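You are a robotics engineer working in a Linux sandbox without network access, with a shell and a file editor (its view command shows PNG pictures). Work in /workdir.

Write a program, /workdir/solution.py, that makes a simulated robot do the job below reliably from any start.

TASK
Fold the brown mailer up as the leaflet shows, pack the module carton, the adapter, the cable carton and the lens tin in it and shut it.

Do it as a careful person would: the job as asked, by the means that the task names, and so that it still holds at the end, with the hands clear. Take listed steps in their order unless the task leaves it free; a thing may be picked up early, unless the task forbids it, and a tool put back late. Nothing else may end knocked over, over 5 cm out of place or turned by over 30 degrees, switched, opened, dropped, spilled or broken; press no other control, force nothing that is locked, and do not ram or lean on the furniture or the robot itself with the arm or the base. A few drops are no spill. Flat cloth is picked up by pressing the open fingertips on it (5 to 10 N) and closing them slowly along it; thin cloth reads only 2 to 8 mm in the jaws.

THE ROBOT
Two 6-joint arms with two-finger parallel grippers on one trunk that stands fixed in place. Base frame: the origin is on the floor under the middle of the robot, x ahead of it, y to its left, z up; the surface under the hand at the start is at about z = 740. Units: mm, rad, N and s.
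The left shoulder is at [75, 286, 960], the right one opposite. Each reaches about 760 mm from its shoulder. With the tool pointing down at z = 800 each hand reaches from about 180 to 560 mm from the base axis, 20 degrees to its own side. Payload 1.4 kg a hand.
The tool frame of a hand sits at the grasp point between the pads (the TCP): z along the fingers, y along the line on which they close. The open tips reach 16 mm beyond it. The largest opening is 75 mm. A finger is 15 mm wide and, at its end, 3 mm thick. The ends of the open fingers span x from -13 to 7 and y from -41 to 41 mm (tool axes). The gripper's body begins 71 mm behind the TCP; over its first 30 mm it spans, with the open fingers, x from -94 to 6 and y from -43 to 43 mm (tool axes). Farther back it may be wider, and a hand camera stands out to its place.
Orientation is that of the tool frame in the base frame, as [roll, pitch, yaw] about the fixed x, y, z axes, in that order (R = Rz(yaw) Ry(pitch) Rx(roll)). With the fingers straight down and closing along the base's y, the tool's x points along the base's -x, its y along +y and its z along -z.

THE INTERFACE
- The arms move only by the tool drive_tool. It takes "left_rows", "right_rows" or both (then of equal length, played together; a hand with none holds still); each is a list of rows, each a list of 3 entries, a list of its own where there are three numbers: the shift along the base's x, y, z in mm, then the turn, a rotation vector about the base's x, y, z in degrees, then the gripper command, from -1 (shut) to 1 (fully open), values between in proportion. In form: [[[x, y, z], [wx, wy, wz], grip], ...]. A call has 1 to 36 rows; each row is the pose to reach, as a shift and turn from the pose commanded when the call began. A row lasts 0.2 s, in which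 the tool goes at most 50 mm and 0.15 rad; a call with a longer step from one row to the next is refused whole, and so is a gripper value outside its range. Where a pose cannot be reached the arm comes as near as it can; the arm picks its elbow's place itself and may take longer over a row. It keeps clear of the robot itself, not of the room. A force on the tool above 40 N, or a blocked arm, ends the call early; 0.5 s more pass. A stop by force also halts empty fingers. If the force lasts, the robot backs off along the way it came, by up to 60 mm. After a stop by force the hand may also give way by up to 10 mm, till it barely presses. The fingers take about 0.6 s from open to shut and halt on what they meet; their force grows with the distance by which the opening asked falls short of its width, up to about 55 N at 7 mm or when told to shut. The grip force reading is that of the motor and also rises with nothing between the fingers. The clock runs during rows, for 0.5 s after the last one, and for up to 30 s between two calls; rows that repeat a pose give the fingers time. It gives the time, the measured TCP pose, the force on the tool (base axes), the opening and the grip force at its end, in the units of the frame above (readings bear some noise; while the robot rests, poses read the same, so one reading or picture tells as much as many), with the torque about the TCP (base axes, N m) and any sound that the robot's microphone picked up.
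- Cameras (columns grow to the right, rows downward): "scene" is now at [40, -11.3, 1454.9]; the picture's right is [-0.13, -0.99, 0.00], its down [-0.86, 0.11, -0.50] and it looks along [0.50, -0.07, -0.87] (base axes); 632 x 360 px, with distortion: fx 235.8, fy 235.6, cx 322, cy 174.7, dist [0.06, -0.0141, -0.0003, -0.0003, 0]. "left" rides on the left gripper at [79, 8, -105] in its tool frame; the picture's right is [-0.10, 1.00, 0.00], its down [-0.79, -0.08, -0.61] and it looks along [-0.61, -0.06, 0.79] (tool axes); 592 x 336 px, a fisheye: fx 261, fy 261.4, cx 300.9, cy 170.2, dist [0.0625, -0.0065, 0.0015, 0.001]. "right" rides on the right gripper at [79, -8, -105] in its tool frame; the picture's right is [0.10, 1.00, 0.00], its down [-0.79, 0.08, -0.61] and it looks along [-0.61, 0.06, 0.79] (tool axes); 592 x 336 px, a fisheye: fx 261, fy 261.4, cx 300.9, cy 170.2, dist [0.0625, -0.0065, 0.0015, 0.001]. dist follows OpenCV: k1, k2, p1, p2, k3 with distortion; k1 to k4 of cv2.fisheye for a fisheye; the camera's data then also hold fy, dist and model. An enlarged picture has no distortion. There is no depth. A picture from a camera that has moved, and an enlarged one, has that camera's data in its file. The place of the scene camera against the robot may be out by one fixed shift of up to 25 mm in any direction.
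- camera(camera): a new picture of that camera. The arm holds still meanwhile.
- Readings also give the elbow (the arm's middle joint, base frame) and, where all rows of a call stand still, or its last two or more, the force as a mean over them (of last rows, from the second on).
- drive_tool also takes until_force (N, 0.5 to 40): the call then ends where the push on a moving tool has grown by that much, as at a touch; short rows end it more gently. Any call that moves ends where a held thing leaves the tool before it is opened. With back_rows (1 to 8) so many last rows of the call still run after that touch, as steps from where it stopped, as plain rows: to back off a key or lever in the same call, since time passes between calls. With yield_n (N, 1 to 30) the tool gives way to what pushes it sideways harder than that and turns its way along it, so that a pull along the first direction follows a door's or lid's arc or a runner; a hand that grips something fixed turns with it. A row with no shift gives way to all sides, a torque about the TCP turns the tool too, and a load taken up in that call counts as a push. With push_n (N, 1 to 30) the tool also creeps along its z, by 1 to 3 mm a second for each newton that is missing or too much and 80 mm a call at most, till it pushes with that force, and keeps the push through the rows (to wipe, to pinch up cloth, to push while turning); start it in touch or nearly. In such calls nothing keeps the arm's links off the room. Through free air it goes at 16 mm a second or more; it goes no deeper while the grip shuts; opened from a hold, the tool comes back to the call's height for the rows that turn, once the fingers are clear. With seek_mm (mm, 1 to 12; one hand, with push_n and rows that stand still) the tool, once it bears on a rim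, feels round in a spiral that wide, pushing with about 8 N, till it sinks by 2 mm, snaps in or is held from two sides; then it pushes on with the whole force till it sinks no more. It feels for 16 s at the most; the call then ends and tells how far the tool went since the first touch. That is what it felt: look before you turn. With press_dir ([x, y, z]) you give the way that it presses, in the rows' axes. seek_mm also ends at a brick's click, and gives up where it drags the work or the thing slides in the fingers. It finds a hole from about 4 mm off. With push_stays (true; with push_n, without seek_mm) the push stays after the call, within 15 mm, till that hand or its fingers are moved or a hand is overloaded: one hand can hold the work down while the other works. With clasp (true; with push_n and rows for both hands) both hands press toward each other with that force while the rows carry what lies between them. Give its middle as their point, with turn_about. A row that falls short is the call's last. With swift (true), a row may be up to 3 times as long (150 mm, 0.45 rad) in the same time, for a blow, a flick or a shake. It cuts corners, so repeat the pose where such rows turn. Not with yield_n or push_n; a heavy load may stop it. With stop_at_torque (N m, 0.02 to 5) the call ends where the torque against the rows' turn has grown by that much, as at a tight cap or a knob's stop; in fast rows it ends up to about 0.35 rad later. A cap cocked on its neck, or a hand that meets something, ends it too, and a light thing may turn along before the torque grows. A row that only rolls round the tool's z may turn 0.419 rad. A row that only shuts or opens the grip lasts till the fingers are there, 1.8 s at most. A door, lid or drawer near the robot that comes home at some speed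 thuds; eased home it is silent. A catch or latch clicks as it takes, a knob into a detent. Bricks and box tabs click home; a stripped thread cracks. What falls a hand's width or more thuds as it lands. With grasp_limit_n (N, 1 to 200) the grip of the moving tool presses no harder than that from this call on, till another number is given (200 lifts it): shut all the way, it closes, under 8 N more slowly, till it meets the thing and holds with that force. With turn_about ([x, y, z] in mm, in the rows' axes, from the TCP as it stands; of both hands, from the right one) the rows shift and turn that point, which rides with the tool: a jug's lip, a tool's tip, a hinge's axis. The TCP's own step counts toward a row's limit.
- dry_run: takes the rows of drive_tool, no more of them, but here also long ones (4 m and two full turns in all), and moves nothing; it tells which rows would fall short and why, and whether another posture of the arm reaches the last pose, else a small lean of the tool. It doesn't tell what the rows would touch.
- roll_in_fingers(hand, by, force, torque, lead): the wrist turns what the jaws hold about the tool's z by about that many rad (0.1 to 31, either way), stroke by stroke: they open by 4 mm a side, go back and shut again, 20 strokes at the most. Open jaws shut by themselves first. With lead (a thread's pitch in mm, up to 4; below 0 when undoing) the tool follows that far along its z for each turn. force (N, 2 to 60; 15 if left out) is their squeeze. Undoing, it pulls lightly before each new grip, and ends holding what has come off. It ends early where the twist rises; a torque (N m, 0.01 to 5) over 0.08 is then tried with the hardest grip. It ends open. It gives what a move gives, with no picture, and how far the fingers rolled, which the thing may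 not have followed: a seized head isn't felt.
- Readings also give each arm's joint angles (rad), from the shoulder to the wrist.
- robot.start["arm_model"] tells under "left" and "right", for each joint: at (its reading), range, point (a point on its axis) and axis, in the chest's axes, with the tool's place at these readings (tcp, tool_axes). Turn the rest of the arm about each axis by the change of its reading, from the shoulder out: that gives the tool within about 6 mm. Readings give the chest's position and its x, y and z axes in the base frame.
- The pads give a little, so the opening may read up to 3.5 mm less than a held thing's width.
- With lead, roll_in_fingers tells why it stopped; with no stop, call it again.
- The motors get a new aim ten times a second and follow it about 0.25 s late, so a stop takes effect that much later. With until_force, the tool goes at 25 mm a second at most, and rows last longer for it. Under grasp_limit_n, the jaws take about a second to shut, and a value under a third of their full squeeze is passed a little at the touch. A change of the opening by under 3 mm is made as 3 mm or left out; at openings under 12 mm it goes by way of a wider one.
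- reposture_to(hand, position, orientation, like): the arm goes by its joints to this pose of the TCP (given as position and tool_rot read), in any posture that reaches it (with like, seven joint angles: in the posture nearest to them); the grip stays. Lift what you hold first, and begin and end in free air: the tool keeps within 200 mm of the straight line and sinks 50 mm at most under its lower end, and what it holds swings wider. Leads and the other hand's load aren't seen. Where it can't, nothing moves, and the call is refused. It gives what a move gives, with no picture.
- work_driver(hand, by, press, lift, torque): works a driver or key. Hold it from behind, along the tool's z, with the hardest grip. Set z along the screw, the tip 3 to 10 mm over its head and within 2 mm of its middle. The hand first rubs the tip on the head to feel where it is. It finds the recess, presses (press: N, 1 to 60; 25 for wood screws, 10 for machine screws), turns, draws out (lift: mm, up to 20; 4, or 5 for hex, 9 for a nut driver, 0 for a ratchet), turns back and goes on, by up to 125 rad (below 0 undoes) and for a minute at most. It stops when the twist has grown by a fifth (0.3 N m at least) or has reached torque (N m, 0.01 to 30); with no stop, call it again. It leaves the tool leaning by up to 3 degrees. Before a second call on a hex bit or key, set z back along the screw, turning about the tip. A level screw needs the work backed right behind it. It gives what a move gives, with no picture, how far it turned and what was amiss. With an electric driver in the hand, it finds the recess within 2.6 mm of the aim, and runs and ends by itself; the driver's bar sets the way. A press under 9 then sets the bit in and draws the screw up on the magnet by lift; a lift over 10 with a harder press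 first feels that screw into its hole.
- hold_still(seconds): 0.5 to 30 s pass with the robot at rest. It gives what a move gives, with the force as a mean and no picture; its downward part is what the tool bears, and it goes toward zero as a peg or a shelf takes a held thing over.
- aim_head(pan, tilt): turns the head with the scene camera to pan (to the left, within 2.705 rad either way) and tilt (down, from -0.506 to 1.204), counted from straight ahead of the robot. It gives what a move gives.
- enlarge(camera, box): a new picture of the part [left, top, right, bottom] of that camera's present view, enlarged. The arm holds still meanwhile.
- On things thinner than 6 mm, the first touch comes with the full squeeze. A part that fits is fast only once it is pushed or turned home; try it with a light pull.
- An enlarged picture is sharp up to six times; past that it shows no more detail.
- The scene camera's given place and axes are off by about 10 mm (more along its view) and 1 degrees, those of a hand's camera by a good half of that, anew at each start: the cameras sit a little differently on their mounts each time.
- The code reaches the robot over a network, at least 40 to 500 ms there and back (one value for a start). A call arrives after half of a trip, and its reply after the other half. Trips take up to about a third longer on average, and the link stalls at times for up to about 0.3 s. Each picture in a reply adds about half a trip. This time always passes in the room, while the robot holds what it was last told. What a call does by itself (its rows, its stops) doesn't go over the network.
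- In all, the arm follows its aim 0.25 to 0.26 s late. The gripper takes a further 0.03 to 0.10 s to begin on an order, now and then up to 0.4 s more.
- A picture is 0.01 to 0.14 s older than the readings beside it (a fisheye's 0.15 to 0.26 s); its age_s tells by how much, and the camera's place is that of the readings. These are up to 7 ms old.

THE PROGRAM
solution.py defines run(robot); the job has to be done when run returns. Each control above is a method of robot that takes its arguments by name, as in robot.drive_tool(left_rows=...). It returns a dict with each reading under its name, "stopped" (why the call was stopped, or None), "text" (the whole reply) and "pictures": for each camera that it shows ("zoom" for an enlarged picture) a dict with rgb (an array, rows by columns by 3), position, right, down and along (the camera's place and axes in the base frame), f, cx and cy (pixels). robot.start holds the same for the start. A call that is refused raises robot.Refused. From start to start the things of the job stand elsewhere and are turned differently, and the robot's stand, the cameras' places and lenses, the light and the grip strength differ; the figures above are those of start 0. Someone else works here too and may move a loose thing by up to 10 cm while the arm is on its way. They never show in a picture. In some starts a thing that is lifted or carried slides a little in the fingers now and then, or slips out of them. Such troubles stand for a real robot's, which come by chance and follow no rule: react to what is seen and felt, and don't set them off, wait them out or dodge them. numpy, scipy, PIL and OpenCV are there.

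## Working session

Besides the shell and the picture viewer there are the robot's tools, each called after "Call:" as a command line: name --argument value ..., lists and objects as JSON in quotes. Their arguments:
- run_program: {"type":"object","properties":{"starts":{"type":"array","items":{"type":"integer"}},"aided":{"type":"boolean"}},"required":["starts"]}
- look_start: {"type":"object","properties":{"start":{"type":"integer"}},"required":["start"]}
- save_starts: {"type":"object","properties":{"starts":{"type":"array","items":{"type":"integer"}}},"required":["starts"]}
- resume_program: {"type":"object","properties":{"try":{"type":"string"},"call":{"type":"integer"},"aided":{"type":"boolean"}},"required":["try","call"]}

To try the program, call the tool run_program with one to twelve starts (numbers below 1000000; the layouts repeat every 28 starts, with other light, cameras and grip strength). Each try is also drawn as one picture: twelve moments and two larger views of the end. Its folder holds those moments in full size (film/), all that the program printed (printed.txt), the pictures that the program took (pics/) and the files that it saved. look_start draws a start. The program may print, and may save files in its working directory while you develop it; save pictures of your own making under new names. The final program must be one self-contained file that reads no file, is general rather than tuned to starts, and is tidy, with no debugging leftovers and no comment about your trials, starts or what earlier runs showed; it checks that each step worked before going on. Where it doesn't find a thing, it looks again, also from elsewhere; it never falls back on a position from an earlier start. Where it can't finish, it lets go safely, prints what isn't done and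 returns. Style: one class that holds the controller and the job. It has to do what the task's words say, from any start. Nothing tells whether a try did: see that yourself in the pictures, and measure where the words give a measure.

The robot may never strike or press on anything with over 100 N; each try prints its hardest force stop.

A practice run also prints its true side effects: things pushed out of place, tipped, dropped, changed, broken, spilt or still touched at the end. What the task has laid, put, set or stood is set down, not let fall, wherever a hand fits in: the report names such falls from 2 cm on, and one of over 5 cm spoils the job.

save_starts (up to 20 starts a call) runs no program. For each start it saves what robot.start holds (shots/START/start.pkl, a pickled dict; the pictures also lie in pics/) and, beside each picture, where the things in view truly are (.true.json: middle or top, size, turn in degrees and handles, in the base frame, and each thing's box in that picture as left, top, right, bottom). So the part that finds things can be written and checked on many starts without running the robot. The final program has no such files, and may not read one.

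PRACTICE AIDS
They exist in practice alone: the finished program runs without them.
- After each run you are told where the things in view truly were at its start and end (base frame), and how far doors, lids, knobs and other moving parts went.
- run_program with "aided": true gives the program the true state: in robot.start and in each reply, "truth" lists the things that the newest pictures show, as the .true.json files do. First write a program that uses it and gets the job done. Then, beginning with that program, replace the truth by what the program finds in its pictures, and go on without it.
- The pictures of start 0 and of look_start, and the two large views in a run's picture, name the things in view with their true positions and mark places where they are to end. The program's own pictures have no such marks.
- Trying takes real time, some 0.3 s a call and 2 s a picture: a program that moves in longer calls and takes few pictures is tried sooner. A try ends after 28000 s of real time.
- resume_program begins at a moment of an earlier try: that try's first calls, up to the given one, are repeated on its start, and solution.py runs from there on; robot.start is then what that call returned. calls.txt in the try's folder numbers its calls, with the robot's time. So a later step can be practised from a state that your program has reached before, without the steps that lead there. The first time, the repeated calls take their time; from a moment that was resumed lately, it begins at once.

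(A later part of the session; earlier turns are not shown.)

```bash
cd /workdir && cat src/b_ctl.py src/dev.py
```

```text
class Packer:
    """The controller of both arms and the job."""

    def __init__(self, robot):
        self.robot = robot
        self.reading = robot.start
        chest = np.array(robot.start["chest position"])
        self.arms = {h: make_arm(robot.start["arm_model"][h], chest) for h in HANDS}
        self.told_mount = {h: invert(self.read_pose(h)) @ make_view(robot.start["pictures"][h]).pose
                           for h in HANDS}
        self.true, self.mount, self.head_fix = dict(self.arms), dict(self.told_mount), np.eye(4)
        self.sightings, self.placings = [], []
        self.box, self.folds = None, dict.fromkeys(PANELS, 0)
        self.things, self.packed, self.clutter, self.bare, self.edge = {}, [], None, None, None
        self.grip = {h: 1.0 for h in HANDS}
        self.sent, self.wanted, self.push, self.lead, self.bias = {}, {}, {}, {}, {}
        for hand in HANDS:
            self.forget_aim(hand)

    # ------------------------------------------------------------ moving

    def read_angles(self, hand):
        return np.array(self.reading[hand + "_joint angles"])[JOINTS]

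    def read_pose(self, hand):
        rotation = Rotation.from_euler("xyz", self.reading[hand + "_tool_rot"]).as_matrix()
        return pose(rotation, self.reading[hand + "_position"]) @ pose(at=(0, 0, TIP))

    def link_angles(self, hand):
        """The readings, less the play by which the upright first joint trails its motor."""
        return self.read_angles(hand) - np.eye(6)[0] * PLAY * self.lead[hand][0] / LAG[0]

    def tip_at(self, hand, angles):
        return forward(self.true[hand], angles + sag(self.true[hand], angles))

    def actual(self, hand):
        """Where the fingertips are, by the calibrated arm."""
        return self.tip_at(hand, self.link_angles(hand))

    def goal(self, hand):
        """Where the fingertips were last sent."""
        return self.tip_at(hand, self.wanted[hand])

    def forget_aim(self, hand):
        self.wanted[hand] = self.read_angles(hand)
        self.sent[hand] = forward(self.arms[hand], self.wanted[hand])
        self.push[hand], self.lead[hand], self.bias[hand] = np.zeros(3), np.zeros(6), np.zeros(6)

    def solve(self, hand, goal, near=None, margin=0.03):
        """Joint readings at which the fingertips are truly at the goal, or None."""
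        angles = inverse(self.true[hand], goal, self.wanted[hand] if near is None else near, margin)
        return None if angles is None else angles - sag(self.true[hand], angles)

    def plan(self, ways, speed):
        """Rows of (joint angles, push, grip) for each hand, through the ways' stations in step."""
        rows = {h: [] for h in ways}
        state = {h: (self.goal(h), self.push[h], self.grip[h]) for h in ways}
        angles = dict(self.wanted)
        for index in range(max(len(way) for way in ways.values())):
            ends, count = {}, 1
            for hand, way in ways.items():
                station = way[min(index, len(way) - 1)]
                start, push, grip = state[hand]
                ends[hand] = (station.get("pose", start), np.array(station.get("push", push), float),
                              station.get("grip", grip))
                shift, spin = gap_between(start, ends[hand][0])
                need = (np.linalg.norm(shift) + 2 * np.linalg.norm(ends[hand][1] - push)) / speed
                need = max(need, np.linalg.norm(spin) / min(0.11, 0.012 * speed),
                           station.get("rows", 3 * abs(ends[hand][2] - grip) / 2))
                count = max(count, int(np.ceil(need - 1e-6)))
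            for hand in ways:
                (start, push, grip), (end, end_push, end_grip) = state[hand], ends[hand]
                for share in np.arange(1, count + 1) / count:
                    angles[hand] = self.solve(hand, blend(start, end, share), angles[hand])
                    if angles[hand] is None:
                        raise Trouble(f"the {hand} hand cannot reach {np.round(end[:3, 3])}")
                    rows[hand].append((angles[hand], push + (end_push - push) * share,
                                       grip + (end_grip - grip) * share))
                state[hand] = ends[hand]
        return rows

    def reaches(self, hand, *goals):
        """Whether the hand can go through these poses."""
        try:
            self.plan({hand: [dict(pose=goal) for goal in goals]}, 60)
        except Trouble:
            return False
        return True

    def posture(self, hand, goal, margin=0.08):
        """Joint readings for a pose anywhere about the table, or None."""
        arm = self.true[hand]
        wrist = carry(goal, (-44, 0, -183)) - arm.points[0]
        seed = np.array([np.arctan2(wrist[1], wrist[0]) * arm.axes[0, 2], 0.9, 1.4, 0.8, 1.57, 0])
        twist = invert(forward(arm, seed)) @ goal
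        seed[5] = np.arctan2(twist[1, 0] - twist[0, 1], twist[0, 0] + twist[1, 1]) * (arm.axes[5] @ arm.tip[:3, 2])
        return self.solve(hand, goal, np.clip(seed, *arm.limits.T), margin)

    def route(self, hand, goal, heights=None):
        """Stations that lead to a pose by turning all joints evenly, over whatever is in the way."""
        here, start, end = self.goal(hand), self.wanted[hand], self.posture(hand, goal, 0.03)
        if end is None:
            raise Trouble(f"the {hand} hand cannot reach {np.round(goal[:3, 3])}")
        count = 2 + int(max(np.linalg.norm(gap_between(here, goal)[0]) / 30, np.abs(end - start).max() / 0.11))
        postures = np.linspace(start, end, count + 1)[1:-1]
        plain = [self.tip_at(hand, angles) for angles in postures]
        way = [raised(place, z - place[2, 3]) for place, z in zip(plain, np.linspace(here[2, 3], goal[2, 3], count + 1)[1:])]
        if heights is not None:
            lifts = maximum_filter1d([max(0, 8 - headroom(heights, place, OPENING, True)) for place in way], 3)
            way = [raised(place, lift) for place, lift in zip(way, lifts)]
        way = [place if self.solve(hand, place, angles, 0.05) is not None else spare
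               for place, spare, angles in zip(way, plain, postures)]
        return [dict(pose=place) for place in way + [goal]]

    def command(self, hand, angles, push):
        """The pose to ask for: it leads the joints' friction and winds them up for the push."""
        arm = self.arms[hand]
        change = angles - self.wanted[hand]
        self.lead[hand] = np.clip(self.lead[hand] + 3 * change, -LAG, LAG)
        self.bias[hand] = self.bias[hand] * np.exp(-np.abs(change).max() / 0.8)
        self.wanted[hand], self.push[hand] = angles, push
        wind_up = jacobian(arm, angles)[1][:3].T @ push / 1000 / STIFFNESS
        asked = np.clip(angles + self.lead[hand] + self.bias[hand] + wind_up,
                        arm.limits[:, 0] + 0.015, arm.limits[:, 1] - 0.015)
        return forward(arm, asked)

    def move(self, speed=30.0, squeeze=None, **ways):
        """Leads hands through stations, at `speed` mm a row. A station is a dict that may give
        a pose, a push (N, base axes) to exert there, a grip and a least number of rows."""
        rows = self.plan(ways, speed)
        self.send([{h: (self.command(h, angles, push), grip) for h, (angles, push, grip) in zip(ways, step)}
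                   for step in zip(*rows.values())], squeeze)

    def send(self, steps, squeeze):
        """Plays steps, each of which gives some hands a pose to ask for and a grip. Card that
        springs from between the fingers stops the arms: they then go on from where they are."""
        for _ in range(len(steps) + 8):
            rows, last = [], dict(self.sent)
            for index, step in enumerate(steps):
                gaps = [gap_between(last[h], end) for h, (end, _) in step.items()]
                count = 1 + int(max(max(np.linalg.norm(a) / 46, np.linalg.norm(b) / 0.14) for a, b in gaps))
                rows += [(index, {h: (blend(last[h], end, (k + 1) / count), grip)
                                  for h, (end, grip) in step.items()}) for k in range(count)]
                last.update({h: end for h, (end, _) in step.items()})
            self.drive([row for _, row in rows[:36]], squeeze)
            stopped = self.reading["stopped"]
            if stopped is None and "out of reach" not in self.reading["text"]:
                if len(rows) <= 36:
                    return
                steps = steps[rows[36][0]:]
            elif "left the tool" in str(stopped):
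                row = int(re.search(r"in row (\d+)", self.reading["text"]).group(1))
                held = {h: (self.sent[h], self.grip[h]) for h in HANDS}
                steps = [{**held, **step} for step in steps[rows[row - 1][0]:]]
                self.sent = {h: forward(self.arms[h], self.read_angles(h)) for h in HANDS}
            else:
                break
        for hand in HANDS:
            self.forget_aim(hand)
        raise Trouble("a move was cut short: " + self.reading["text"].splitlines()[-1])

    def drive(self, rows, squeeze):
        back, tables = pose(at=(0, 0, -TIP)), {"grasp_limit_n": squeeze} if squeeze else {}
        for hand in rows[0]:
            origin = self.sent[hand] @ back
            gaps = [(*gap_between(origin, row[hand][0] @ back), row[hand][1]) for row in rows]
            tables[hand + "_rows"] = [[shift.tolist(), np.degrees(spin).tolist(), float(np.clip(grip, -1, 1))]
                                      for shift, spin, grip in gaps]
            self.sent[hand], self.grip[hand] = rows[-1][hand]
        self.reading = self.robot.drive_tool(**tables)

    def settle(self, hand, within=1.2):
        """Trims the command of a free hand, for the moves to come too, till it is where it was sent."""
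        for _ in range(4):
            if np.linalg.norm(gap_between(self.actual(hand), self.goal(hand))[0]) < within:
                return
            error = np.clip(self.wanted[hand] - self.link_angles(hand), -0.02, 0.02)
            self.bias[hand] = self.bias[hand] + 0.8 * error
            self.lead[hand] = np.clip(self.lead[hand] + 3 * error, -LAG, LAG)
            self.move(**{hand: [dict(rows=2)]})

    def park(self, *hands, ahead=250):
        """Lifts the hands and takes them out of the head camera's way."""
        ways = {}
        for hand in hands or HANDS:
            aside = pose(aim((0, 0, -1), (-1, 0, 0)), (ahead, -SIDE[hand] * (650 - ahead), TABLE + 220))
            if np.linalg.norm(gap_between(self.goal(hand), aside)[0]) > 10:
                ways[hand] = [dict(station, push=(0, 0, 0)) for station in self.route(hand, aside, self.heights())]
        if ways:
            self.move(speed=45, **ways)

    # ------------------------------------------------------------ looking

    def look(self, camera="scene"):
        view = make_view(self.robot.camera(camera=camera)["pictures"][camera])
        if camera == "scene":
            self.scene = view
            return view._replace(pose=view.pose @ self.head_fix)
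        return view._replace(pose=self.actual(camera) @ self.mount[camera])

    def zoom(self, points):
        """An enlarged head picture that holds the points."""
        pixels = project(self.scene, points, self.scene.pose @ self.head_fix)
        height, width = self.scene.rgb.shape[:2]
        middle = (pixels.min(0) + pixels.max(0)) / 2
        half = np.array([width, height]) / 2 * np.clip((np.ptp(pixels, axis=0) / (width, height)).max(), 1 / 6, 1)
        middle = np.clip(middle, half, (width, height) - half)
        box = [int(round(edge)) for edge in np.r_[middle - half, middle + half]]
        view = make_view(self.robot.enlarge(camera="scene", box=box)["pictures"]["zoom"])
        return view._replace(pose=view.pose @ self.head_fix)

    def search_blank(self):
        """The flat blank's rough pose, by matching its shape anywhere on the table."""
        step, corner, half = 4.0, (-100, -800), 75
        kind = card_map(top_view(self.look(), corner, (1300, 1600), step, TABLE))
        best = (0, None)
        for yaw in range(0, 360, 3):
            corners = carry(pose(rot_z(yaw)), np.c_[OUTLINE, 0 * OUTLINE[:, 0]])
            shape = np.zeros((2 * half + 1,) * 2, np.float32)
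            cv2.fillPoly(shape, [np.int32(np.round(corners[:, 1::-1] / step)) + half], 1)
            area = shape.sum()
            shape = 2 * shape - cv2.dilate(shape, np.ones((11, 11)))
            score = cv2.matchTemplate(np.maximum(kind, 0), shape, cv2.TM_CCORR) / area
            cell = np.array(np.unravel_index(score.argmax(), score.shape))
            if score.max() > best[0]:
                at = (cell + half) * step + corner
                best = (score.max(), pose(rot_z(yaw), (*at, TABLE + CARD / 2)))
        return best[1] if best[0] > 0.55 else None

    def inspect(self, loose):
        """Measures where the mailer stands and how far the loose panels are folded."""
        _, rough = match_shadow(self.look(), self.box, self.folds, range(-40, 41, 5), 130)
        change = invert(self.box) @ rough
        moved = np.linalg.norm(change[:2, 3]) > 9 or abs(heading(change)) > 6
        starts, corners = [self.box, rough][:1 + moved], []
        for box in starts:
            poses = panel_poses(box, self.folds)
            corners += [carry(poses[name], panel.corners) for name, panel in PANELS.items()]
        view = self.zoom(np.vstack([np.vstack(corners) + (margin, margin, 0) for margin in (-35, 35)]))
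        score, self.box, self.folds = max((fit_mailer(view, box, self.folds, loose) for box in starts),
                                          key=lambda fit: fit[0])
        self.note('inspect', round(score), 'moved' * moved, self.box[:2, 3], heading(self.box), ' '.join(f"{short(n)}={self.folds[n]:.0f}/{self.robot.known.get(short(n), -99):.0f}" for n in loose))

    def around_blank(self, margin=25):
        rim = OUTLINE + margin * unit(OUTLINE - (0, 60))
        return carry(self.box, np.c_[rim, 0 * rim[:, 0]])

    def calibrate(self, stations):
        """Finds the arms' errors and the cameras' seats from views of the flat blank."""
        head = self.zoom(self.around_blank(45))
        head_seen = locate_camera(head, self.box)
        if head_seen is None:
            raise Trouble("the flat mailer cannot be made out")
        self.box = head.pose @ invert(head_seen[0]) @ self.box if self.placings else self.box
        self.box = level(self.box)
        head_seen = invert(self.box) @ locate_camera(head, self.box)[0]
        self.placings.append(self.box)
        middle, shots = carry(self.box, (0, 60, 0)), []
        frame = pose(rot_z(-90), (np.clip(middle[0] - 60, 400, 440), 0.5 * middle[1], TABLE))
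        for inward, ahead, spin, u, v, w in stations:
            goals = {h: frame @ pose(tilt(h, inward, ahead, spin), (SIDE[h] * u, v, w)) for h in HANDS}
            ways = {h: [dict(pose=goal, grip=1), dict(rows=2)] for h, goal in goals.items() if self.reaches(h, goal)}
            if ways:
                self.move(**ways)
            shots += [(h, self.link_angles(h), self.look(h)) for h in ways]
        earlier = list(self.sightings)
        for search in (True, False):
            self.sightings = list(earlier)
            for hand, angles, view in shots:
                found = locate_camera(view._replace(pose=self.tip_at(hand, angles) @ self.mount[hand]), self.box, search)
                if found is not None:
                    weight = np.linalg.inv(np.linalg.cholesky(found[1] / 2 + np.diag([0.3] * 3 + [0.001] * 3) ** 2))
                    self.sightings.append((hand, angles, len(self.placings) - 1, invert(found[0]) @ self.box, weight))
            if min(sum(seen[0] == h for seen in self.sightings) for h in HANDS) < 4:
                raise Trouble("the hands' cameras do not see the flat mailer")
            self.fit_calibration()
        self.head_fix = self.head_fix @ invert(head.pose) @ self.box @ head_seen

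    def fit_calibration(self):
        own = np.r_[[0.008] * 3, [0.04] * 3, 12, 4, 5, 0.005, 0.015, 0.005, 4, 4, 9, [0.007] * 3]
        spread = np.r_[own, own, [30, 30, 0.05] * len(self.placings)]
        sagged = [angles + sag(self.true[hand], angles) for hand, angles, *_ in self.sightings]

        def unpack(x):
            errors = dict(zip(HANDS, x[:36].reshape(2, 18)))
            return ({h: corrected(self.arms[h], errors[h]) for h in HANDS},
                    {h: self.told_mount[h] @ nudge(errors[h][12:]) for h in HANDS},
                    [blank @ nudge([u, v, 0, 0, 0, yaw]) for blank, (u, v, yaw) in zip(self.placings, x[36:].reshape(-1, 3))])

        def misfit(x):
            (arms, mounts, blanks), parts = unpack(x), [x / spread]
            for (hand, _, placing, seen, weight), angles in zip(self.sightings, sagged):
                error = seen @ invert(blanks[placing]) @ forward(arms[hand], angles) @ mounts[hand]
                parts.append(weight @ np.r_[error[:3, 3], cv2.Rodrigues(error[:3, :3])[0].ravel()])
            return np.concatenate(parts)

        start = least_squares(misfit, 0 * spread, x_scale=spread, max_nfev=4).x
        fit = least_squares(misfit, start, x_scale=spread, loss="soft_l1", f_scale=2, ftol=1e-3)
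        self.true, self.mount, self.placings = unpack(fit.x)
        self.box = self.placings[-1]
        self.note('calibration', len(self.sightings), fit.fun[len(spread):].std(), np.degrees(fit.x[3:6]), np.degrees(fit.x[21:24]), self.box[:2, 3], heading(self.box))

    def get_ready(self):
        self.park()
        for pan, tilt in [(0, 1.0), (0.4, 0.9), (-0.4, 0.9)]:
            self.reading = self.robot.aim_head(pan=pan, tilt=tilt)
            self.box = self.search_blank()
            if self.box is not None:
                return self.calibrate(SURVEY)
        raise Trouble("the flat mailer is not in sight")

    def note(self, *a):
        print(f"[{self.robot.n}]", *[np.round(x, 2).tolist() if isinstance(x, (np.ndarray, float, np.floating)) else x for x in a])

    def mark(self, name):
        import pickle
        d = {k: v for k, v in self.__dict__.items() if k != 'robot'}
        d['reading'] = {k: v for k, v in d['reading'].items() if k != 'pictures'}
        d['arms'] = {h: tuple(a) for h, a in d['arms'].items()}; d['true'] = {h: tuple(a) for h, a in d['true'].items()}
        d['things'] = {k: tuple(b) for k, b in d['things'].items()}
        d['scene'] = tuple(d['scene']._replace(rgb=d['scene'].rgb * 0))
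        pickle.dump((self.robot.n, d), open(f'mark_{name}.pkl', 'wb'))
        print('MARK', name, 'call', self.robot.n, 'clock', self.reading.get('clock'))

    def state(self, **k):
        pass

    def tell(self, label='', hands=HANDS, pic=False):
        if pic: self.snap()
        shown = self.__dict__.setdefault('shown', {})
        s = ' '.join(f"{k}={v:.0f}" for k, v in sorted(self.robot.fresh.items()) if abs(v - shown.get(k, 0)) > 1.4 or (not hands and abs(v) > 1.4))
        shown.update({k: v for k, v in self.robot.fresh.items() if f'{k}=' in s})
        m = [x for x in self.robot.truth or [] if x['name'] == 'brown mailer']
        b = f" box{[int(c) for c in m[0]['centre']]} {m[0]['yaw']:.0f} t{m[0]['tilt']}" if m else ''
        if b != shown.get('box'): s += b; shown['box'] = b
        for h in hands:
            B = invert(self.box)
            s += f" | {h[0]} at{np.round(carry(B, self.actual(h)[:3, 3])).astype(int).tolist()} err{np.round(B[:3,:3] @ (self.actual(h)[:3, 3] - self.goal(h)[:3, 3])).astype(int).tolist()} F{np.round(B[:3,:3] @ self.reading[h + '_force']).astype(int).tolist()}"
        print(f"[{self.robot.n}] {label}: {s}".replace(', ', ','))

    def snap(self):
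        return self.zoom(carry(self.box, [(-230, -130, 0), (230, -130, 0), (-150, 200, 60), (150, 200, 60)]))


class Proxy:
    def __init__(self, robot, n=0):
        self._r, self.n, self.start, self.Refused, self.truth, self.log = robot, n, robot.start, robot.Refused, robot.start.get('truth'), []
        self.known, self.fresh = {}, {}
    def __getattr__(self, name):
        f = getattr(self._r, name)
        def call(**k):
            self.n += 1
            r = f(**k)
            self.truth = r.get('truth', self.truth)
            if 'truth' in r:
                self.fresh = {short(x['name']): x['now'] for x in r['truth'] if 'now' in x}; self.known.update(self.fresh)
            self.log.append((self.n, name, k, {a: b for a, b in r.items() if a != 'pictures'}))
            if r.get('stopped') and 'left the tool' not in str(r['stopped']): print(f'[{self.n}] STOP', str(r['stopped'])[:90])
            for line in r['text'].split('\n'):
                if any(w in line.lower() for w in ('sound', 'click', 'thud', 'heard', 'crack')): print(f'[{self.n}] SOUND', line)
            return r
        return call


def run(robot):
    import pickle, base64, zlib, traceback, time
    t0 = time.time()
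    if STATE:
        n, d = pickle.loads(zlib.decompress(base64.b64decode(STATE)))
        p = Packer.__new__(Packer); p.__dict__.update(d); p.robot = Proxy(robot, n)
        p.arms = {h: Arm(*a) for h, a in p.arms.items()}; p.true = {h: Arm(*a) for h, a in p.true.items()}; p.scene = View(*p.scene); revive(p)
    else:
        p = Packer(Proxy(robot))
    try:
        experiment(p)
    except Exception:
        print('\n'.join(l[:160] for l in traceback.format_exc().splitlines() if 'File' in l or not l.startswith(' '))[-700:])
    pickle.dump(p.robot.log, open('log.pkl', 'wb'))
    print('real time', round(time.time() - t0), 'cpu', round(time.process_time()))


def mkst(p):
    def st(R, at, push=None, off=(0, 0, 0), **k):
        B = p.box
        if push is not None: k['push'] = B[:3, :3] @ np.array(push, float)
        return dict(pose=B @ pose(R, np.array(at, float) - R @ np.array(off, float)), **k)
    return st

def ang(p, name):
    return p.robot.fresh.get(name, float('nan'))

def short(name):
    name = name.replace('brown mailer ', '')
    for a, b in [('left ', 'l'), ('right ', 'r'), ('lid wing', 'W'), ('wing', 'W'), ('wall top', 'T'), ('outer wall', 'O'), ('inner wall', 'I'), ('front ear', 'fe'), ('back ear', 'be'), ('front wall', 'F'), ('back wall', 'B'), ('tuck flap', 'K'), ('tuck', 'K'), ('lid', 'L')]:
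        name = name.replace(a, b)
    return name

LONG = {short(n): n for n in PANELS}
def folds(**k): return {LONG[a]: b for a, b in k.items()}

def revive(p):
    for k, v in dict(bias={h: np.zeros(6) for h in HANDS}, things={}, packed=[], clutter=None, bare=None, edge=None).items(): p.__dict__.setdefault(k, v)
    p.folds = {**dict.fromkeys(PANELS, 0), **p.folds}
    p.things = {k: Body(*b) for k, b in p.things.items()}
```

```bash
cd /workdir && cat src/c_fold.py
```

```text
    # ------------------------------------------------------------ working on the mailer

    def at(self, rotation, point, part=(0, 0, 0), push=None, **more):
        """A station in the mailer's frame that brings a part of the hand to a point."""
        if push is not None:
            more["push"] = self.box[:3, :3] @ push
        return dict(pose=self.box @ pose(rotation, np.subtract(point, rotation @ part)), **more)

    def on_arc(self, rotation, crease, degrees, radius, part=(0, 0, 0), inward=0, onward=0, **more):
        """A station on a panel's outer face, pushing toward the crease and on round it."""
        along, normal = swung(crease, degrees)
        return self.at(rotation, crease.origin + radius * along - CARD / 2 * normal, part,
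                       onward * normal - inward * along, **more)

    def where(self, hand, part=(0, 0, 0)):
        return carry(invert(self.box) @ self.actual(hand), part)

    def fold_felt(self, hand, crease, part=(0, 0, 0)):
        """How far a panel is folded whose outer face the hand bears on."""
        arm = self.where(hand, part) - crease.origin
        out, up = arm @ crease.out, arm @ crease.up
        return (np.degrees(np.arctan2(up, out) + CARD / 2 / np.hypot(up, out)) + 90) % 360 - 90

    def go(self, hand, speed, *stations):
        self.move(speed=speed, **{hand: stations})

    def come(self, hand, first, *more):
        """Brings a free hand to a station over all that is in the way, and then through further ones."""
        way = self.route(hand, first["pose"], self.heights())
        self.go(hand, 35, *[{**first, **station, "rows": 1} for station in way], *more)

    def wait(self, seconds):
        self.reading = self.robot.hold_still(seconds=seconds)

    def hold(self, hand, rotation, point, force=14, top=0.0):
        """Presses the card to the table, or a thing of that height to the card."""
        point = np.array([*point, 3.5 + top])
        self.go(hand, 30, self.at(rotation, point + 45 * UP, grip=-1), self.at(rotation, point + 10 * UP))
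        self.go(hand, 6, self.at(rotation, point), dict(push=-force * UP))
        if abs(self.where(hand)[2] - top) > 9:
            raise Trouble(f"the {hand} hand does not rest on the mailer")

    def hold_floor(self, hand):
        s, rotation = SIDE[hand], tilt(hand, 20, 27)
        self.come(hand, self.at(rotation, (s * 70, -30, 120), grip=-1), self.at(rotation, (s * 22, -5, 70)))
        self.hold(hand, rotation, (s * 22, -5))

    def hold_wall(self, hand):
        """Sets the slightly open fingers astride a side wall and presses it down."""
        s, rotation, grip = SIDE[hand], tilt(hand, 55, 3), grip_for(11)
        upper = pad_tip(rotation, grip, UP)
        self.come(hand, self.at(rotation, (s * 150, -15, 105), grip=grip), self.at(rotation, (s * 106, -8, 64), upper))
        self.settle(hand, 2)
        self.go(hand, 4, self.at(rotation, (s * 92, -8, 64), upper))
        self.go(hand, 4, self.at(rotation, (s * 92, -8, 59), upper, (0, 0, -3)))
        self.go(hand, 6, dict(push=self.box[:3, :3] @ (-2 * s, 0, -14)))
        if self.where(hand, upper)[2] < 50:
            raise Trouble(f"the {hand} hand has missed the wall")

    def let_go(self, hand, height=75):
        self.go(hand, 10, dict(push=(0, 0, 0)), dict(pose=raised(self.goal(hand), height)))

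    def step_aside(self, hand):
        self.go(hand, 30, self.at(tilt(hand, 30, 15), (SIDE[hand] * 190, -20, 110), push=(0, 0, 0)))

    def pinch(self, hand, *stations):
        self.go(hand, 8, *stations, dict(rows=2))
        if not 0.8 < self.reading[hand + "_finger_gap"] < 7:
            raise Trouble(f"the {hand} hand has missed the card")

    def meet_edge(self, hand, rotation, part, edge, out, force):
        """Sets a finger on the table beside a flat panel and pushes it against the panel's edge."""
        edge, out = np.array([*edge, -1.0]), np.array(out, float)
        beside = edge + 11 * out
        self.go(hand, 30, self.at(rotation, beside + 45 * UP, part, (0, 0, 0)), self.at(rotation, beside + 10 * UP, part))
        self.go(hand, 4, self.at(rotation, beside, part, -2.5 * UP), self.at(rotation, edge, part, -2 * out - 2.5 * UP),
                self.at(rotation, edge, part, -force * out - 1.5 * UP))

    def radius_felt(self, hand, crease, part=(0, 0, 0)):
        arm = self.where(hand, part) - crease.origin
        return np.hypot(arm @ crease.out, arm @ crease.up)

    def press_fold(self, hand, crease, degrees, part=(0, 0, 0)):
        """Bears on a panel until it is folded that far, and gives the crease time to set."""
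        normal = self.box[:3, :3] @ swung(crease, degrees)[1]
        for _ in range(5):
            short = degrees - self.fold_felt(hand, crease, part)
            if short < 3 or self.push[hand] @ normal > 12:
                break
            self.go(hand, 3, dict(push=self.push[hand] + normal * min(0.16 * short, 2.5)))
        self.wait(6)
        self.tell(f'pressed {self.fold_felt(hand, crease, part):.0f} {self.push[hand] @ normal:.1f}', [])

    # ------------------------------------------------------------ the front and back walls

    def crease_front_wall(self):
        """Tips the floor up about the back crease, takes the front wall by its faces and keeps
        it upright while the floor comes down again. Ends with the fingers astride the wall."""
        hinge, facing = Crease(np.array([68, 56.5, 0]), (0, -1, 0), UP), (1, 0, 0)
        holding, rotation = lean(40, -100, (-1, 0, 0)), lean(20, 0, facing)
        part = pad_tip(rotation, 0, (0, -1, 0))
        self.come("left", self.at(holding, (-60, 80, 90), grip=-1))
        self.hold("left", holding, (-50, 90), 16)
        self.come("right", self.at(rotation, (68, -130, 70), part, grip=0))

        def tipped(degrees, radius, inward, onward):
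            return self.on_arc(lean(min(20, 90 - degrees), 0, facing), hinge, degrees, radius, part, inward, onward)

        def astride(floor, wall, **more):
            point = hinge.origin + 113 * swung(hinge, floor)[0] + 33 * swung(hinge, wall)[0]
            return self.at(lean(90 - wall, 0, facing), point, **more)

        self.meet_edge("right", rotation, part, (68, -113.8), (0, -1, 0), 3.5)
        self.tell('edge', ['right'])
        self.go("right", 5, tipped(3, 170, 3.5, 0.5), tipped(8, 170, 3.5, 1))
        self.tell(f'8 r={self.radius_felt("right", hinge, part):.0f}', ['right'])
        self.go("right", 9, tipped(16, 169, 3, 1.5), tipped(30, 168, 2.5, 1.5), tipped(45, 166, 1.5, 1.2))
        self.go("right", 9, tipped(60, 160, 0.5, 1.2), tipped(78, 146, 0.5, 1.2))
        self.tell('up', ['right'])
        self.folds["back wall"] = 35
        self.pinch("right", astride(77, 81, grip=-1, rows=5))
        self.wait(3)
        self.go("right", 10, astride(55, 70, push=(0, 0, 0)))
        self.let_go("left", 25)
        self.go("left", 30, self.at(lean(40, -90, (-1, 0, 0)), (-205, 88, 60)))
        self.go("right", 10, astride(30, 76, push=-UP), astride(12, 83))
        self.go("right", 8, astride(0, 90, push=-3 * UP))
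        self.folds["front wall"] = 45
        self.tell('upright', ['right'])

    def raise_front_wall(self):
        front, holding = Crease(np.array([68, -56.5, 0]), (0, -1, 0), UP), lean(38, -85)
        rotation = lean(10, 0, (1, 0, 0))
        part = pad_tip(rotation, 0, (0, -1, 0))
        fresh = self.folds["front wall"] < 35
        if fresh:
            self.crease_front_wall()
            self.go("left", 30, self.at(holding, (-205, 12, 85)))
        else:
            self.come("left", self.at(holding, (-205, 12, 85), grip=-1))
        self.go("left", 30, self.at(holding, (-60, 12, 80)))
        self.hold("left", holding, (-50, 12))
        if fresh:
            self.go("right", 8, self.on_arc(rotation, front, 88, 36, part, 0, 1, grip=0, rows=4))
        else:
            start = self.folds["front wall"]
            self.come("right", self.at(rotation, (68, -70 - 57 * np.cos(np.radians(start)), 85), part, grip=0))
            self.go("right", 8, self.at(rotation, (68, -70 - 57 * np.cos(np.radians(start)), 32), part),
                    self.on_arc(rotation, front, max(start, 75), 45, part, 0, 1.5))
        self.go("right", 5, *[self.on_arc(rotation, front, degrees, 44, part, 0, force)
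                              for degrees, force in [(90, 2.5), (105, 3), (125, 4), (150, 5)]])
        self.press_fold("right", front, 152, part)
        self.go("right", 8, *[self.on_arc(rotation, front, degrees, radius, part)
                              for degrees, radius in [(125, 46), (100, 48), (70, 55), (65, 85)]])
        self.folds["front wall"] = 85
        self.let_go("left")

    def raise_back_wall(self):
        """Hooks a finger under the lid, which stands off the table by now, and swings it over."""
        def hooked(degrees, radius, u, slope, bearing, force=0.0):
            return self.on_arc(lean(slope, bearing), Crease(np.array([u, 56.5, 0]), (0, 1, 0), UP),
                               degrees, radius, onward=force)

        self.come("left", self.at(lean(45, -80), (-125, -15, 75), grip=-1))
        self.hold("left", lean(45, -80), (-125, -15))
        start = self.folds["back wall"]
        swing = [(25, 190, 56, 58, 62), (42, 188, 56, 58, 68, 0.3), (60, 184, 56, 58, 78, 0.7),
                 (85, 182, 56, 55, 90, 1.2), (108, 175, 50, 45, 90, 1.5)]
        swing = swing[max(0, sum(station[0] < start - 6 for station in swing) - 1):]
        degrees, radius, _, slope, bearing = swing[0][:5]
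        self.come("right", dict(hooked(degrees + 5, radius, 185, slope, bearing), grip=-1))
        self.go("right", 12, hooked(degrees, radius, 110, slope, bearing), hooked(*swing[0][:5]))
        self.tell('hook', ['right'])
        self.go("right", 10, *[hooked(*station) for station in swing[1:]])
        self.go("right", 10, hooked(118, 110, 20, 35, 90, 2.5), hooked(135, 100, 10, 35, 90, 3),
                hooked(146, 75, 10, 35, 90, 4.5), hooked(150, 46, 10, 35, 90, 7))
        self.press_fold("right", Crease(np.array([10, 56.5, 0]), (0, 1, 0), UP), 150)
        self.go("right", 10, hooked(125, 50, 10, 35, 90), hooked(100, 60, 20, 35, 90), hooked(70, 70, 40, 35, 90),
                self.at(lean(35, 80), (190, 100, 70)))
        self.folds["back wall"] = 85
        self.let_go("left")

    # ------------------------------------------------------------ the ears

    def fold_ears(self, hand):
        s, back, front = SIDE[hand], f"{hand} back ear", f"{hand} front ear"
        self.hold_floor(OTHER[hand])

        def behind(ear, degrees, radius, off, rotation, force):
            along, normal = swung(ear, degrees)
            return self.at(rotation, ear.origin + radius * along - off * normal, push=force * normal)

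        if self.folds[back] < 68:
            ear = Crease(np.array([s * 95, 56.5, 11]), (s, 0, 0), (0, -1, 0))
            self.come(hand, self.at(tilt(hand, 48, 5), (s * 190, 80, 70), grip=-1),
                      self.at(tilt(hand, 48, 0), (s * 175, 92, 25)), self.at(tilt(hand, 48, 0), (s * 136, 90, 12)))
            self.go(hand, 9, *[behind(ear, degrees, radius, off, tilt(hand, *angles), force)
                               for degrees, radius, off, angles, force in [
                (-10, 41, 6.5, (48, 0, 0), 0.8), (20, 41, 6.5, (48, 0, 0), 0.8), (55, 40, 5.5, (46, 12, 0), 0.8),
                (90, 39, 4.5, (45, 28, 0), 0.8), (120, 39, 5.5, (35, 38, 20), 0.8), (143, 39, 6.5, (25, 42, 20), 1.5),
                (154, 39, 6.5, (22, 42, 20), 1.5)]])
            self.wait(3)
            self.go(hand, 15, self.at(tilt(hand, 30, 35, 10), (s * 72, 2, 25), push=(0, 0, 0)),
                    self.at(tilt(hand, 30, 30, 10), (s * 85, -10, 75)))
            self.folds[back] = 82
            self.tell('back ear', [])
        if self.folds[front] < 68:
            ear = Crease(np.array([s * 95, -56.5, 11]), (s, 0, 0), (0, 1, 0))
            self.come(hand, self.at(tilt(hand, 40, 20, 90), (s * 140, -88, 80), grip=-1),
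                      self.at(tilt(hand, 44, 20, 90), (s * 136, -86, 12)))
            self.go(hand, 9, *[behind(ear, degrees, radius, off, tilt(hand, 45, ahead, 90), 0.8)
                               for degrees, radius, off, ahead in [(-10, 41, 4.5, 20), (20, 41, 4.5, 20), (55, 40, 5.5, 15),
                                                                   (90, 39, 5.5, 8), (120, 39, 5.5, 2), (150, 39, 5.5, 0)]])
            self.wait(3)
            self.go(hand, 12, self.at(tilt(hand, 35, 5, 90), (s * 70, -14, 35), push=(0, 0, 0)),
                    self.at(tilt(hand, 35, 10, 90), (s * 85, -14, 85)))
            self.folds[front] = 82
            self.tell('front ear', [])
        self.step_aside(hand)
        self.let_go(OTHER[hand])

    def square_walls(self, hand):
        """Pushes the front and back walls upright; the ears, standing on the floor, keep them so."""
        s, rotation = SIDE[hand], tilt(hand, 25, 10, 90)
        self.come(hand, self.at(rotation, (s * 75, -88, 85), grip=-1), self.at(rotation, (s * 70, -82, 42)))
        self.go(hand, 6, self.at(rotation, (s * 70, -60, 42), push=(0, 1.5, 0)))
        self.go(hand, 12, self.at(rotation, (s * 70, -80, 42), push=(0, 0, 0)), self.at(rotation, (s * 100, -80, 90)))
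        rotation = lean(40, s * 90)
        self.go(hand, 30, self.at(tilt(hand, 35, 10, 30), (s * 190, 0, 80)), self.at(rotation, (s * 180, 100, 45)),
                self.at(rotation, (s * 80, 95, 42)))
        self.go(hand, 6, self.at(rotation, (s * 70, 66, 42), push=(0, -1.5, 0)))
        self.go(hand, 12, self.at(rotation, (s * 80, 92, 42), push=(0, 0, 0)))
        self.go(hand, 30, self.at(rotation, (s * 190, 95, 50)))
        self.tell('squared', [])

    # ------------------------------------------------------------ the rolled side walls

    def crease_inner_wall(self, hand):
        """Pushes on the inner wall's edge and swings it up about the wall's top."""
        s, radius = SIDE[hand], 64.5
        out, plumb = np.array([s, 0, 0]), tilt(hand, -1, -2, -2)
        crease = Crease(np.array([s * 156.2, -30, 0]), out, UP)

        def on_edge(degrees, share=1.0):
            along, normal = swung(crease, degrees)
            push = 1.8 * min(1, 0.15 + degrees / 45) * normal - np.interp(degrees, (20, 50), (7, 5.5)) * along
            point = crease.origin + radius * along + 3 * np.cos(np.radians(min(degrees, 90))) * out
            return self.at(tilt(hand, -1, -2, np.interp(degrees, (50, 100), (-2, -62))), point, push=share * push)

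        self.come(hand, self.at(plumb, (s * 240, -30, 75), grip=-1))
        for _ in range(3):
            self.meet_edge(hand, plumb, (0, 0, 0), (s * (159.2 + radius), -30), out, 8)
            self.go(hand, 7, *map(on_edge, (12, 25, 38, 50)))
            self.tell(f'start r={self.radius_felt(hand, crease):.1f}', [])
            if self.radius_felt(hand, crease) > radius - 9:
                break
        self.go(hand, 7, *map(on_edge, (63, 76, 89, 102, 115, 128)))
        self.wait(3)
        self.go(hand, 10, on_edge(110, 0.8), on_edge(93, 0.6), on_edge(75, 0.3))
        self.go(hand, 12, self.at(plumb, crease.origin + (radius + 25) * swung(crease, 75)[0], push=(0, 0, 0)))
        self.folds[f"{hand} wall top"], self.folds[f"{hand} inner wall"] = 68, 0
        self.tell('creased', [])

    def crease_outer_wall(self, hand):
        """Takes the raised inner wall by its faces and lifts the outer wall with it."""
        s = SIDE[hand]
        crease = Crease(np.array([s * 98.2, -26, 0]), (s, 0, 0), UP)
        outer = self.folds[f"{hand} outer wall"]
        inner = outer + self.folds[f"{hand} wall top"] + self.folds[f"{hand} inner wall"]

        def on_wall(outer, inner, distance, ahead=20, **more):
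            point = crease.origin + 58 * swung(crease, outer)[0] + distance * swung(crease, inner)[0]
            return self.at(tilt(hand, 90 - inner, ahead), point, **more)

        self.go(hand, 12, on_wall(outer, inner, 80, 18, grip=0.2), on_wall(outer, inner, 38, 18))
        self.pinch(hand, dict(grip=-1, rows=4))
        self.go(hand, 8, *[on_wall(outer, inner, 38, push=1.5 * swung(crease, outer)[1])
                           for outer, inner in [(15, 78), (40, 88), (72, 98)]])
        self.wait(2)
        self.go(hand, 12, on_wall(45, 95, 40, push=(0, 0, 0)), dict(grip=0.3, rows=3),
                self.at(tilt(hand, 10, 20), (s * 140, -26, 122)))
        self.folds[f"{hand} outer wall"] = 38
        self.tell('carried', [])

    def lock_wall(self, hand):
        """One finger pushes the outer wall up while the other rolls the inner wall down to its slots."""
        s = SIDE[hand]

        def cage(u, w, inward, gap, across=0.0, down=0.0, **more):
            rotation, grip = tilt(hand, inward, 18), grip_for(gap)
            return self.at(rotation, (s * u, -26, w), pad_tip(rotation, grip, (s, 0, 0)), (-s * across, 0, -down),
                           grip=grip, **more)

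        self.go(hand, 20, cage(215, 95, 35, 48), cage(200, 38, 44, 48))
        heard = ""
        for station in [(160, 36, 44, 48, 0.7, 0), (125, 39, 44, 48, 1.2, 0), (102, 47, 40, 48, 1.4, 0),
                        (101.5, 35, 30, 48, 1.2, 1), (101, 26, 12, 40, 1, 1.5), (101, 14, 3, 38, 0.5, 2.5),
                        (101, 5, -2, 36, 0, 3), (101, 4, -3, 27, 0, 1.5), (101, 4, -3, 19, 0, 1), (101, 4, -3, 13, 0, 1),
                        (102.5, 14, -8, 13, 0, -1), (102.5, 2, -8, 13, 0, 3)]:
            self.go(hand, 6, cage(*station, rows=3), dict(rows=1))
            heard += self.reading["text"]
            station[1] in (47, 2) and self.tell(f'cage {station[1]} {self.reading[hand + "_finger_gap"]}', [hand])
        self.go(hand, 12, dict(grip=-0.4, rows=3, push=(0, 0, 0)), self.at(tilt(hand, 0, 18), (s * 94.7, -26, 80)))
        rotation = tilt(hand, 5, 15)
        self.go(hand, 12, self.at(rotation, (s * 93, -10, 80), grip=-1))
        self.go(hand, 5, self.at(rotation, (s * 93, -10, 60)), dict(push=-10 * UP))
        self.tell('seat', [hand])
        self.let_go(hand, 45)
        self.folds.update({f"{hand} {name}": 90 for name in ("outer wall", "wall top", "inner wall", "front ear", "back ear")})

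    def roll_wall(self, hand):
        self.hold_floor(OTHER[hand])
        outer = self.folds[f"{hand} outer wall"]
        inner = self.folds[f"{hand} wall top"] + self.folds[f"{hand} inner wall"]
        if min(self.folds["front wall"], self.folds["back wall"]) < 87:
            self.square_walls(hand)
        if outer < 25 and inner < 45:
            self.crease_inner_wall(hand)
        else:
            self.come(hand, self.at(tilt(hand, 22, 18), (SIDE[hand] * 190, -26, 130), grip=0.2))
        if outer < 25:
            self.crease_outer_wall(hand)
        self.lock_wall(hand)
        self.step_aside(hand)
        self.let_go(OTHER[hand])

    # ------------------------------------------------------------ the lid

    def fold_wing(self, hand):
        s, holder = SIDE[hand], OTHER[hand]
        body = self.things["adapter" if holder == "left" else "lens tin"]
        u, v, _ = carry(invert(self.box), body.place[:3, 3])
        u += 12 * (holder == "left")
        rotation = tilt(holder, 12, 24) if holder == "left" else tilt(holder, 4, 32)
        self.come(holder, self.at(rotation, (u - s * 15, v - 25, 125), grip=-1))
        self.hold(holder, rotation, (u, v + 3), top=body.size[2])
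        crease = Crease(np.array([s * 87.3, 56, 108]), (s, 0, 0), (0, -1, 0))
        self.come(hand, self.at(tilt(hand, 50, 5), (s * 200, 30, 120), grip=-1),
                  self.at(tilt(hand, 55, -2), (s * 175, 85, 112)), self.at(tilt(hand, 55, -2), (s * 125, 80, 108)))
        for degrees, angles, force in [(0, (55, -2, 0), 1.5), (20, (55, -2, 0), 2.5), (50, (55, 2, 0), 2.5),
                                       (90, (55, 20, 0), 2.5), (130, (50, 45, 20), 2.5), (150, (47, 54, 40), 2.5),
                                       (172, (45, 58, 50), 2.5), (176, (45, 58, 50), 4)]:
            rotation = tilt(hand, *angles)
            self.go(hand, 8, self.on_arc(rotation, crease, degrees, 37, tip_corner(rotation, swung(crease, degrees)[1]), -0.4, force))
        self.wait(3)
        self.go(hand, 12, self.at(tilt(hand, 40, 45, 30), (s * 64, 0, 108), push=(0, 0, 0)),
                self.at(tilt(hand, 40, 30, 10), (s * 110, -25, 115)))
        self.folds[f"{hand} wing"] = 95
        self.step_aside(hand)
        self.go(holder, 10, dict(push=(0, 0, 0)), dict(pose=backed(self.goal(holder), 70)))

    def fold_tuck(self):
        """Takes the tuck flap by its faces and bends it forward."""
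        def on_tuck(ahead, lid, tuck, distance, **more):
            return self.at(tilt("right", 0, ahead, 90), on_lid(lid, tuck, distance)[0] + (28, 0, 0), **more)

        lid, tuck = self.folds["lid"], self.folds["tuck"]
        self.come("right", self.at(tilt("right", 10, 45, 60), (60, -30, 200), grip=0.8), on_tuck(30 + tuck, lid, tuck, 64))
        self.go("right", 12, on_tuck(25 + tuck, lid, tuck, 14))
        self.pinch("right", on_tuck(25 + tuck, 0, 25 + tuck, 12, grip=-1, rows=5))
        self.go("right", 10, on_tuck(55, -3, 58, 12), on_tuck(85, -6, 91, 12))
        self.wait(3)
        self.go("right", 10, on_tuck(50, 4, 46, 12))
        self.go("right", 12, dict(grip=-0.3, rows=3), on_tuck(50, 4, 46, 70))
        self.folds.update(lid=7, tuck=43)
        self.go("right", 30, self.at(tilt("right", 10, 45, 60), (140, -60, 200)))

    def swing_lid(self):
        """The near finger keeps the tuck flap bent in while the far one brings the lid down."""
        aside, ahead = np.array([10, 0, 0]), np.array([0, 1, 0])

        def on_tuck(lid, tuck, distance, slope, gap, onward=0.0, along_push=0.0, outside=1.5):
            point, along, normal = on_lid(lid, tuck, distance, outside)
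            rotation, grip = tilt("right", 0, slope, 90), grip_for(gap)
            part = pad_tip(rotation, grip, -ahead) * (1 + 3 / gap * (lid + tuck < 90 + slope))
            return self.at(rotation, point + aside, part, onward * normal + along_push * along, grip=grip)

        far = pad_tip(tilt("right", 0, 0, 90), grip_for(53), ahead)

        def on_top(lid, slope, back, down):
            return self.at(tilt("right", 0, slope, 90), on_lid(lid, 0, -46, 1.5)[0] + aside, far, (0, back, -down),
                           grip=grip_for(53), rows=4)

        def felt():
            return self.fold_felt("right", Crease(np.array([0, 57.5, 58.2]), UP, -ahead), far)

        lid, tuck = self.folds["lid"], self.folds["tuck"]
        slope = np.interp(lid, (7, 40), (25, 15))
        self.come("right", on_tuck(lid, tuck, 60, slope + 5, 66, outside=45))
        self.go("right", 15, on_tuck(lid, tuck, 41, slope, 66, outside=12))
        self.settle("right", 1.5)
        self.go("right", 7, on_tuck(lid, tuck, 41, slope, 66, 0.3))
        for station in [(12, 65, 41, 22, 66, 1.8, -0.3), (25, 80, 41, 20, 66, 2.6, -0.3), (40, 88, 41, 15, 62, 2.7)]:
            if station[0] > lid or station[0] == 40:
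                self.go("right", 7, on_tuck(max(lid, station[0]), *station[1:]))
        self.tell('near', ['right'])
        for station in [(48, 7, 2, 1.5), (55, 14, 1.5, 2.5), (62, 20, 1.2, 3.5), (68, 20, 1, 4)]:
            self.go("right", 5, on_top(*station))
        self.tell(f'both {felt():.0f}', [])
        for force in (5, 6, 7.5):
            if felt() > 66:
                break
            self.go("right", 5, on_top(68, 20, 0.5, force))
        self.tell(f'entered {felt():.0f}', ['right'])
        if felt() > 64:
            self.go("right", 5, on_top(74, 13, -0.5, 5), on_top(82, 3, -0.5, 6), on_top(90, -4, 0, 8))
            self.wait(5)
        self.tell(f'pressed {felt():.0f}', [])
        self.folds.update(lid=min(90, felt()), tuck=90)
        self.let_go("right", 60)

    def shut_lid(self):
        self.hold_wall("left")
        if self.folds["tuck"] < 30:
            self.fold_tuck()
            self.inspect({"lid": (-20, 40), "tuck": (0, 90)})
        if self.folds["tuck"] >= 30:
            self.swing_lid()
        self.let_go("left", 40)
```

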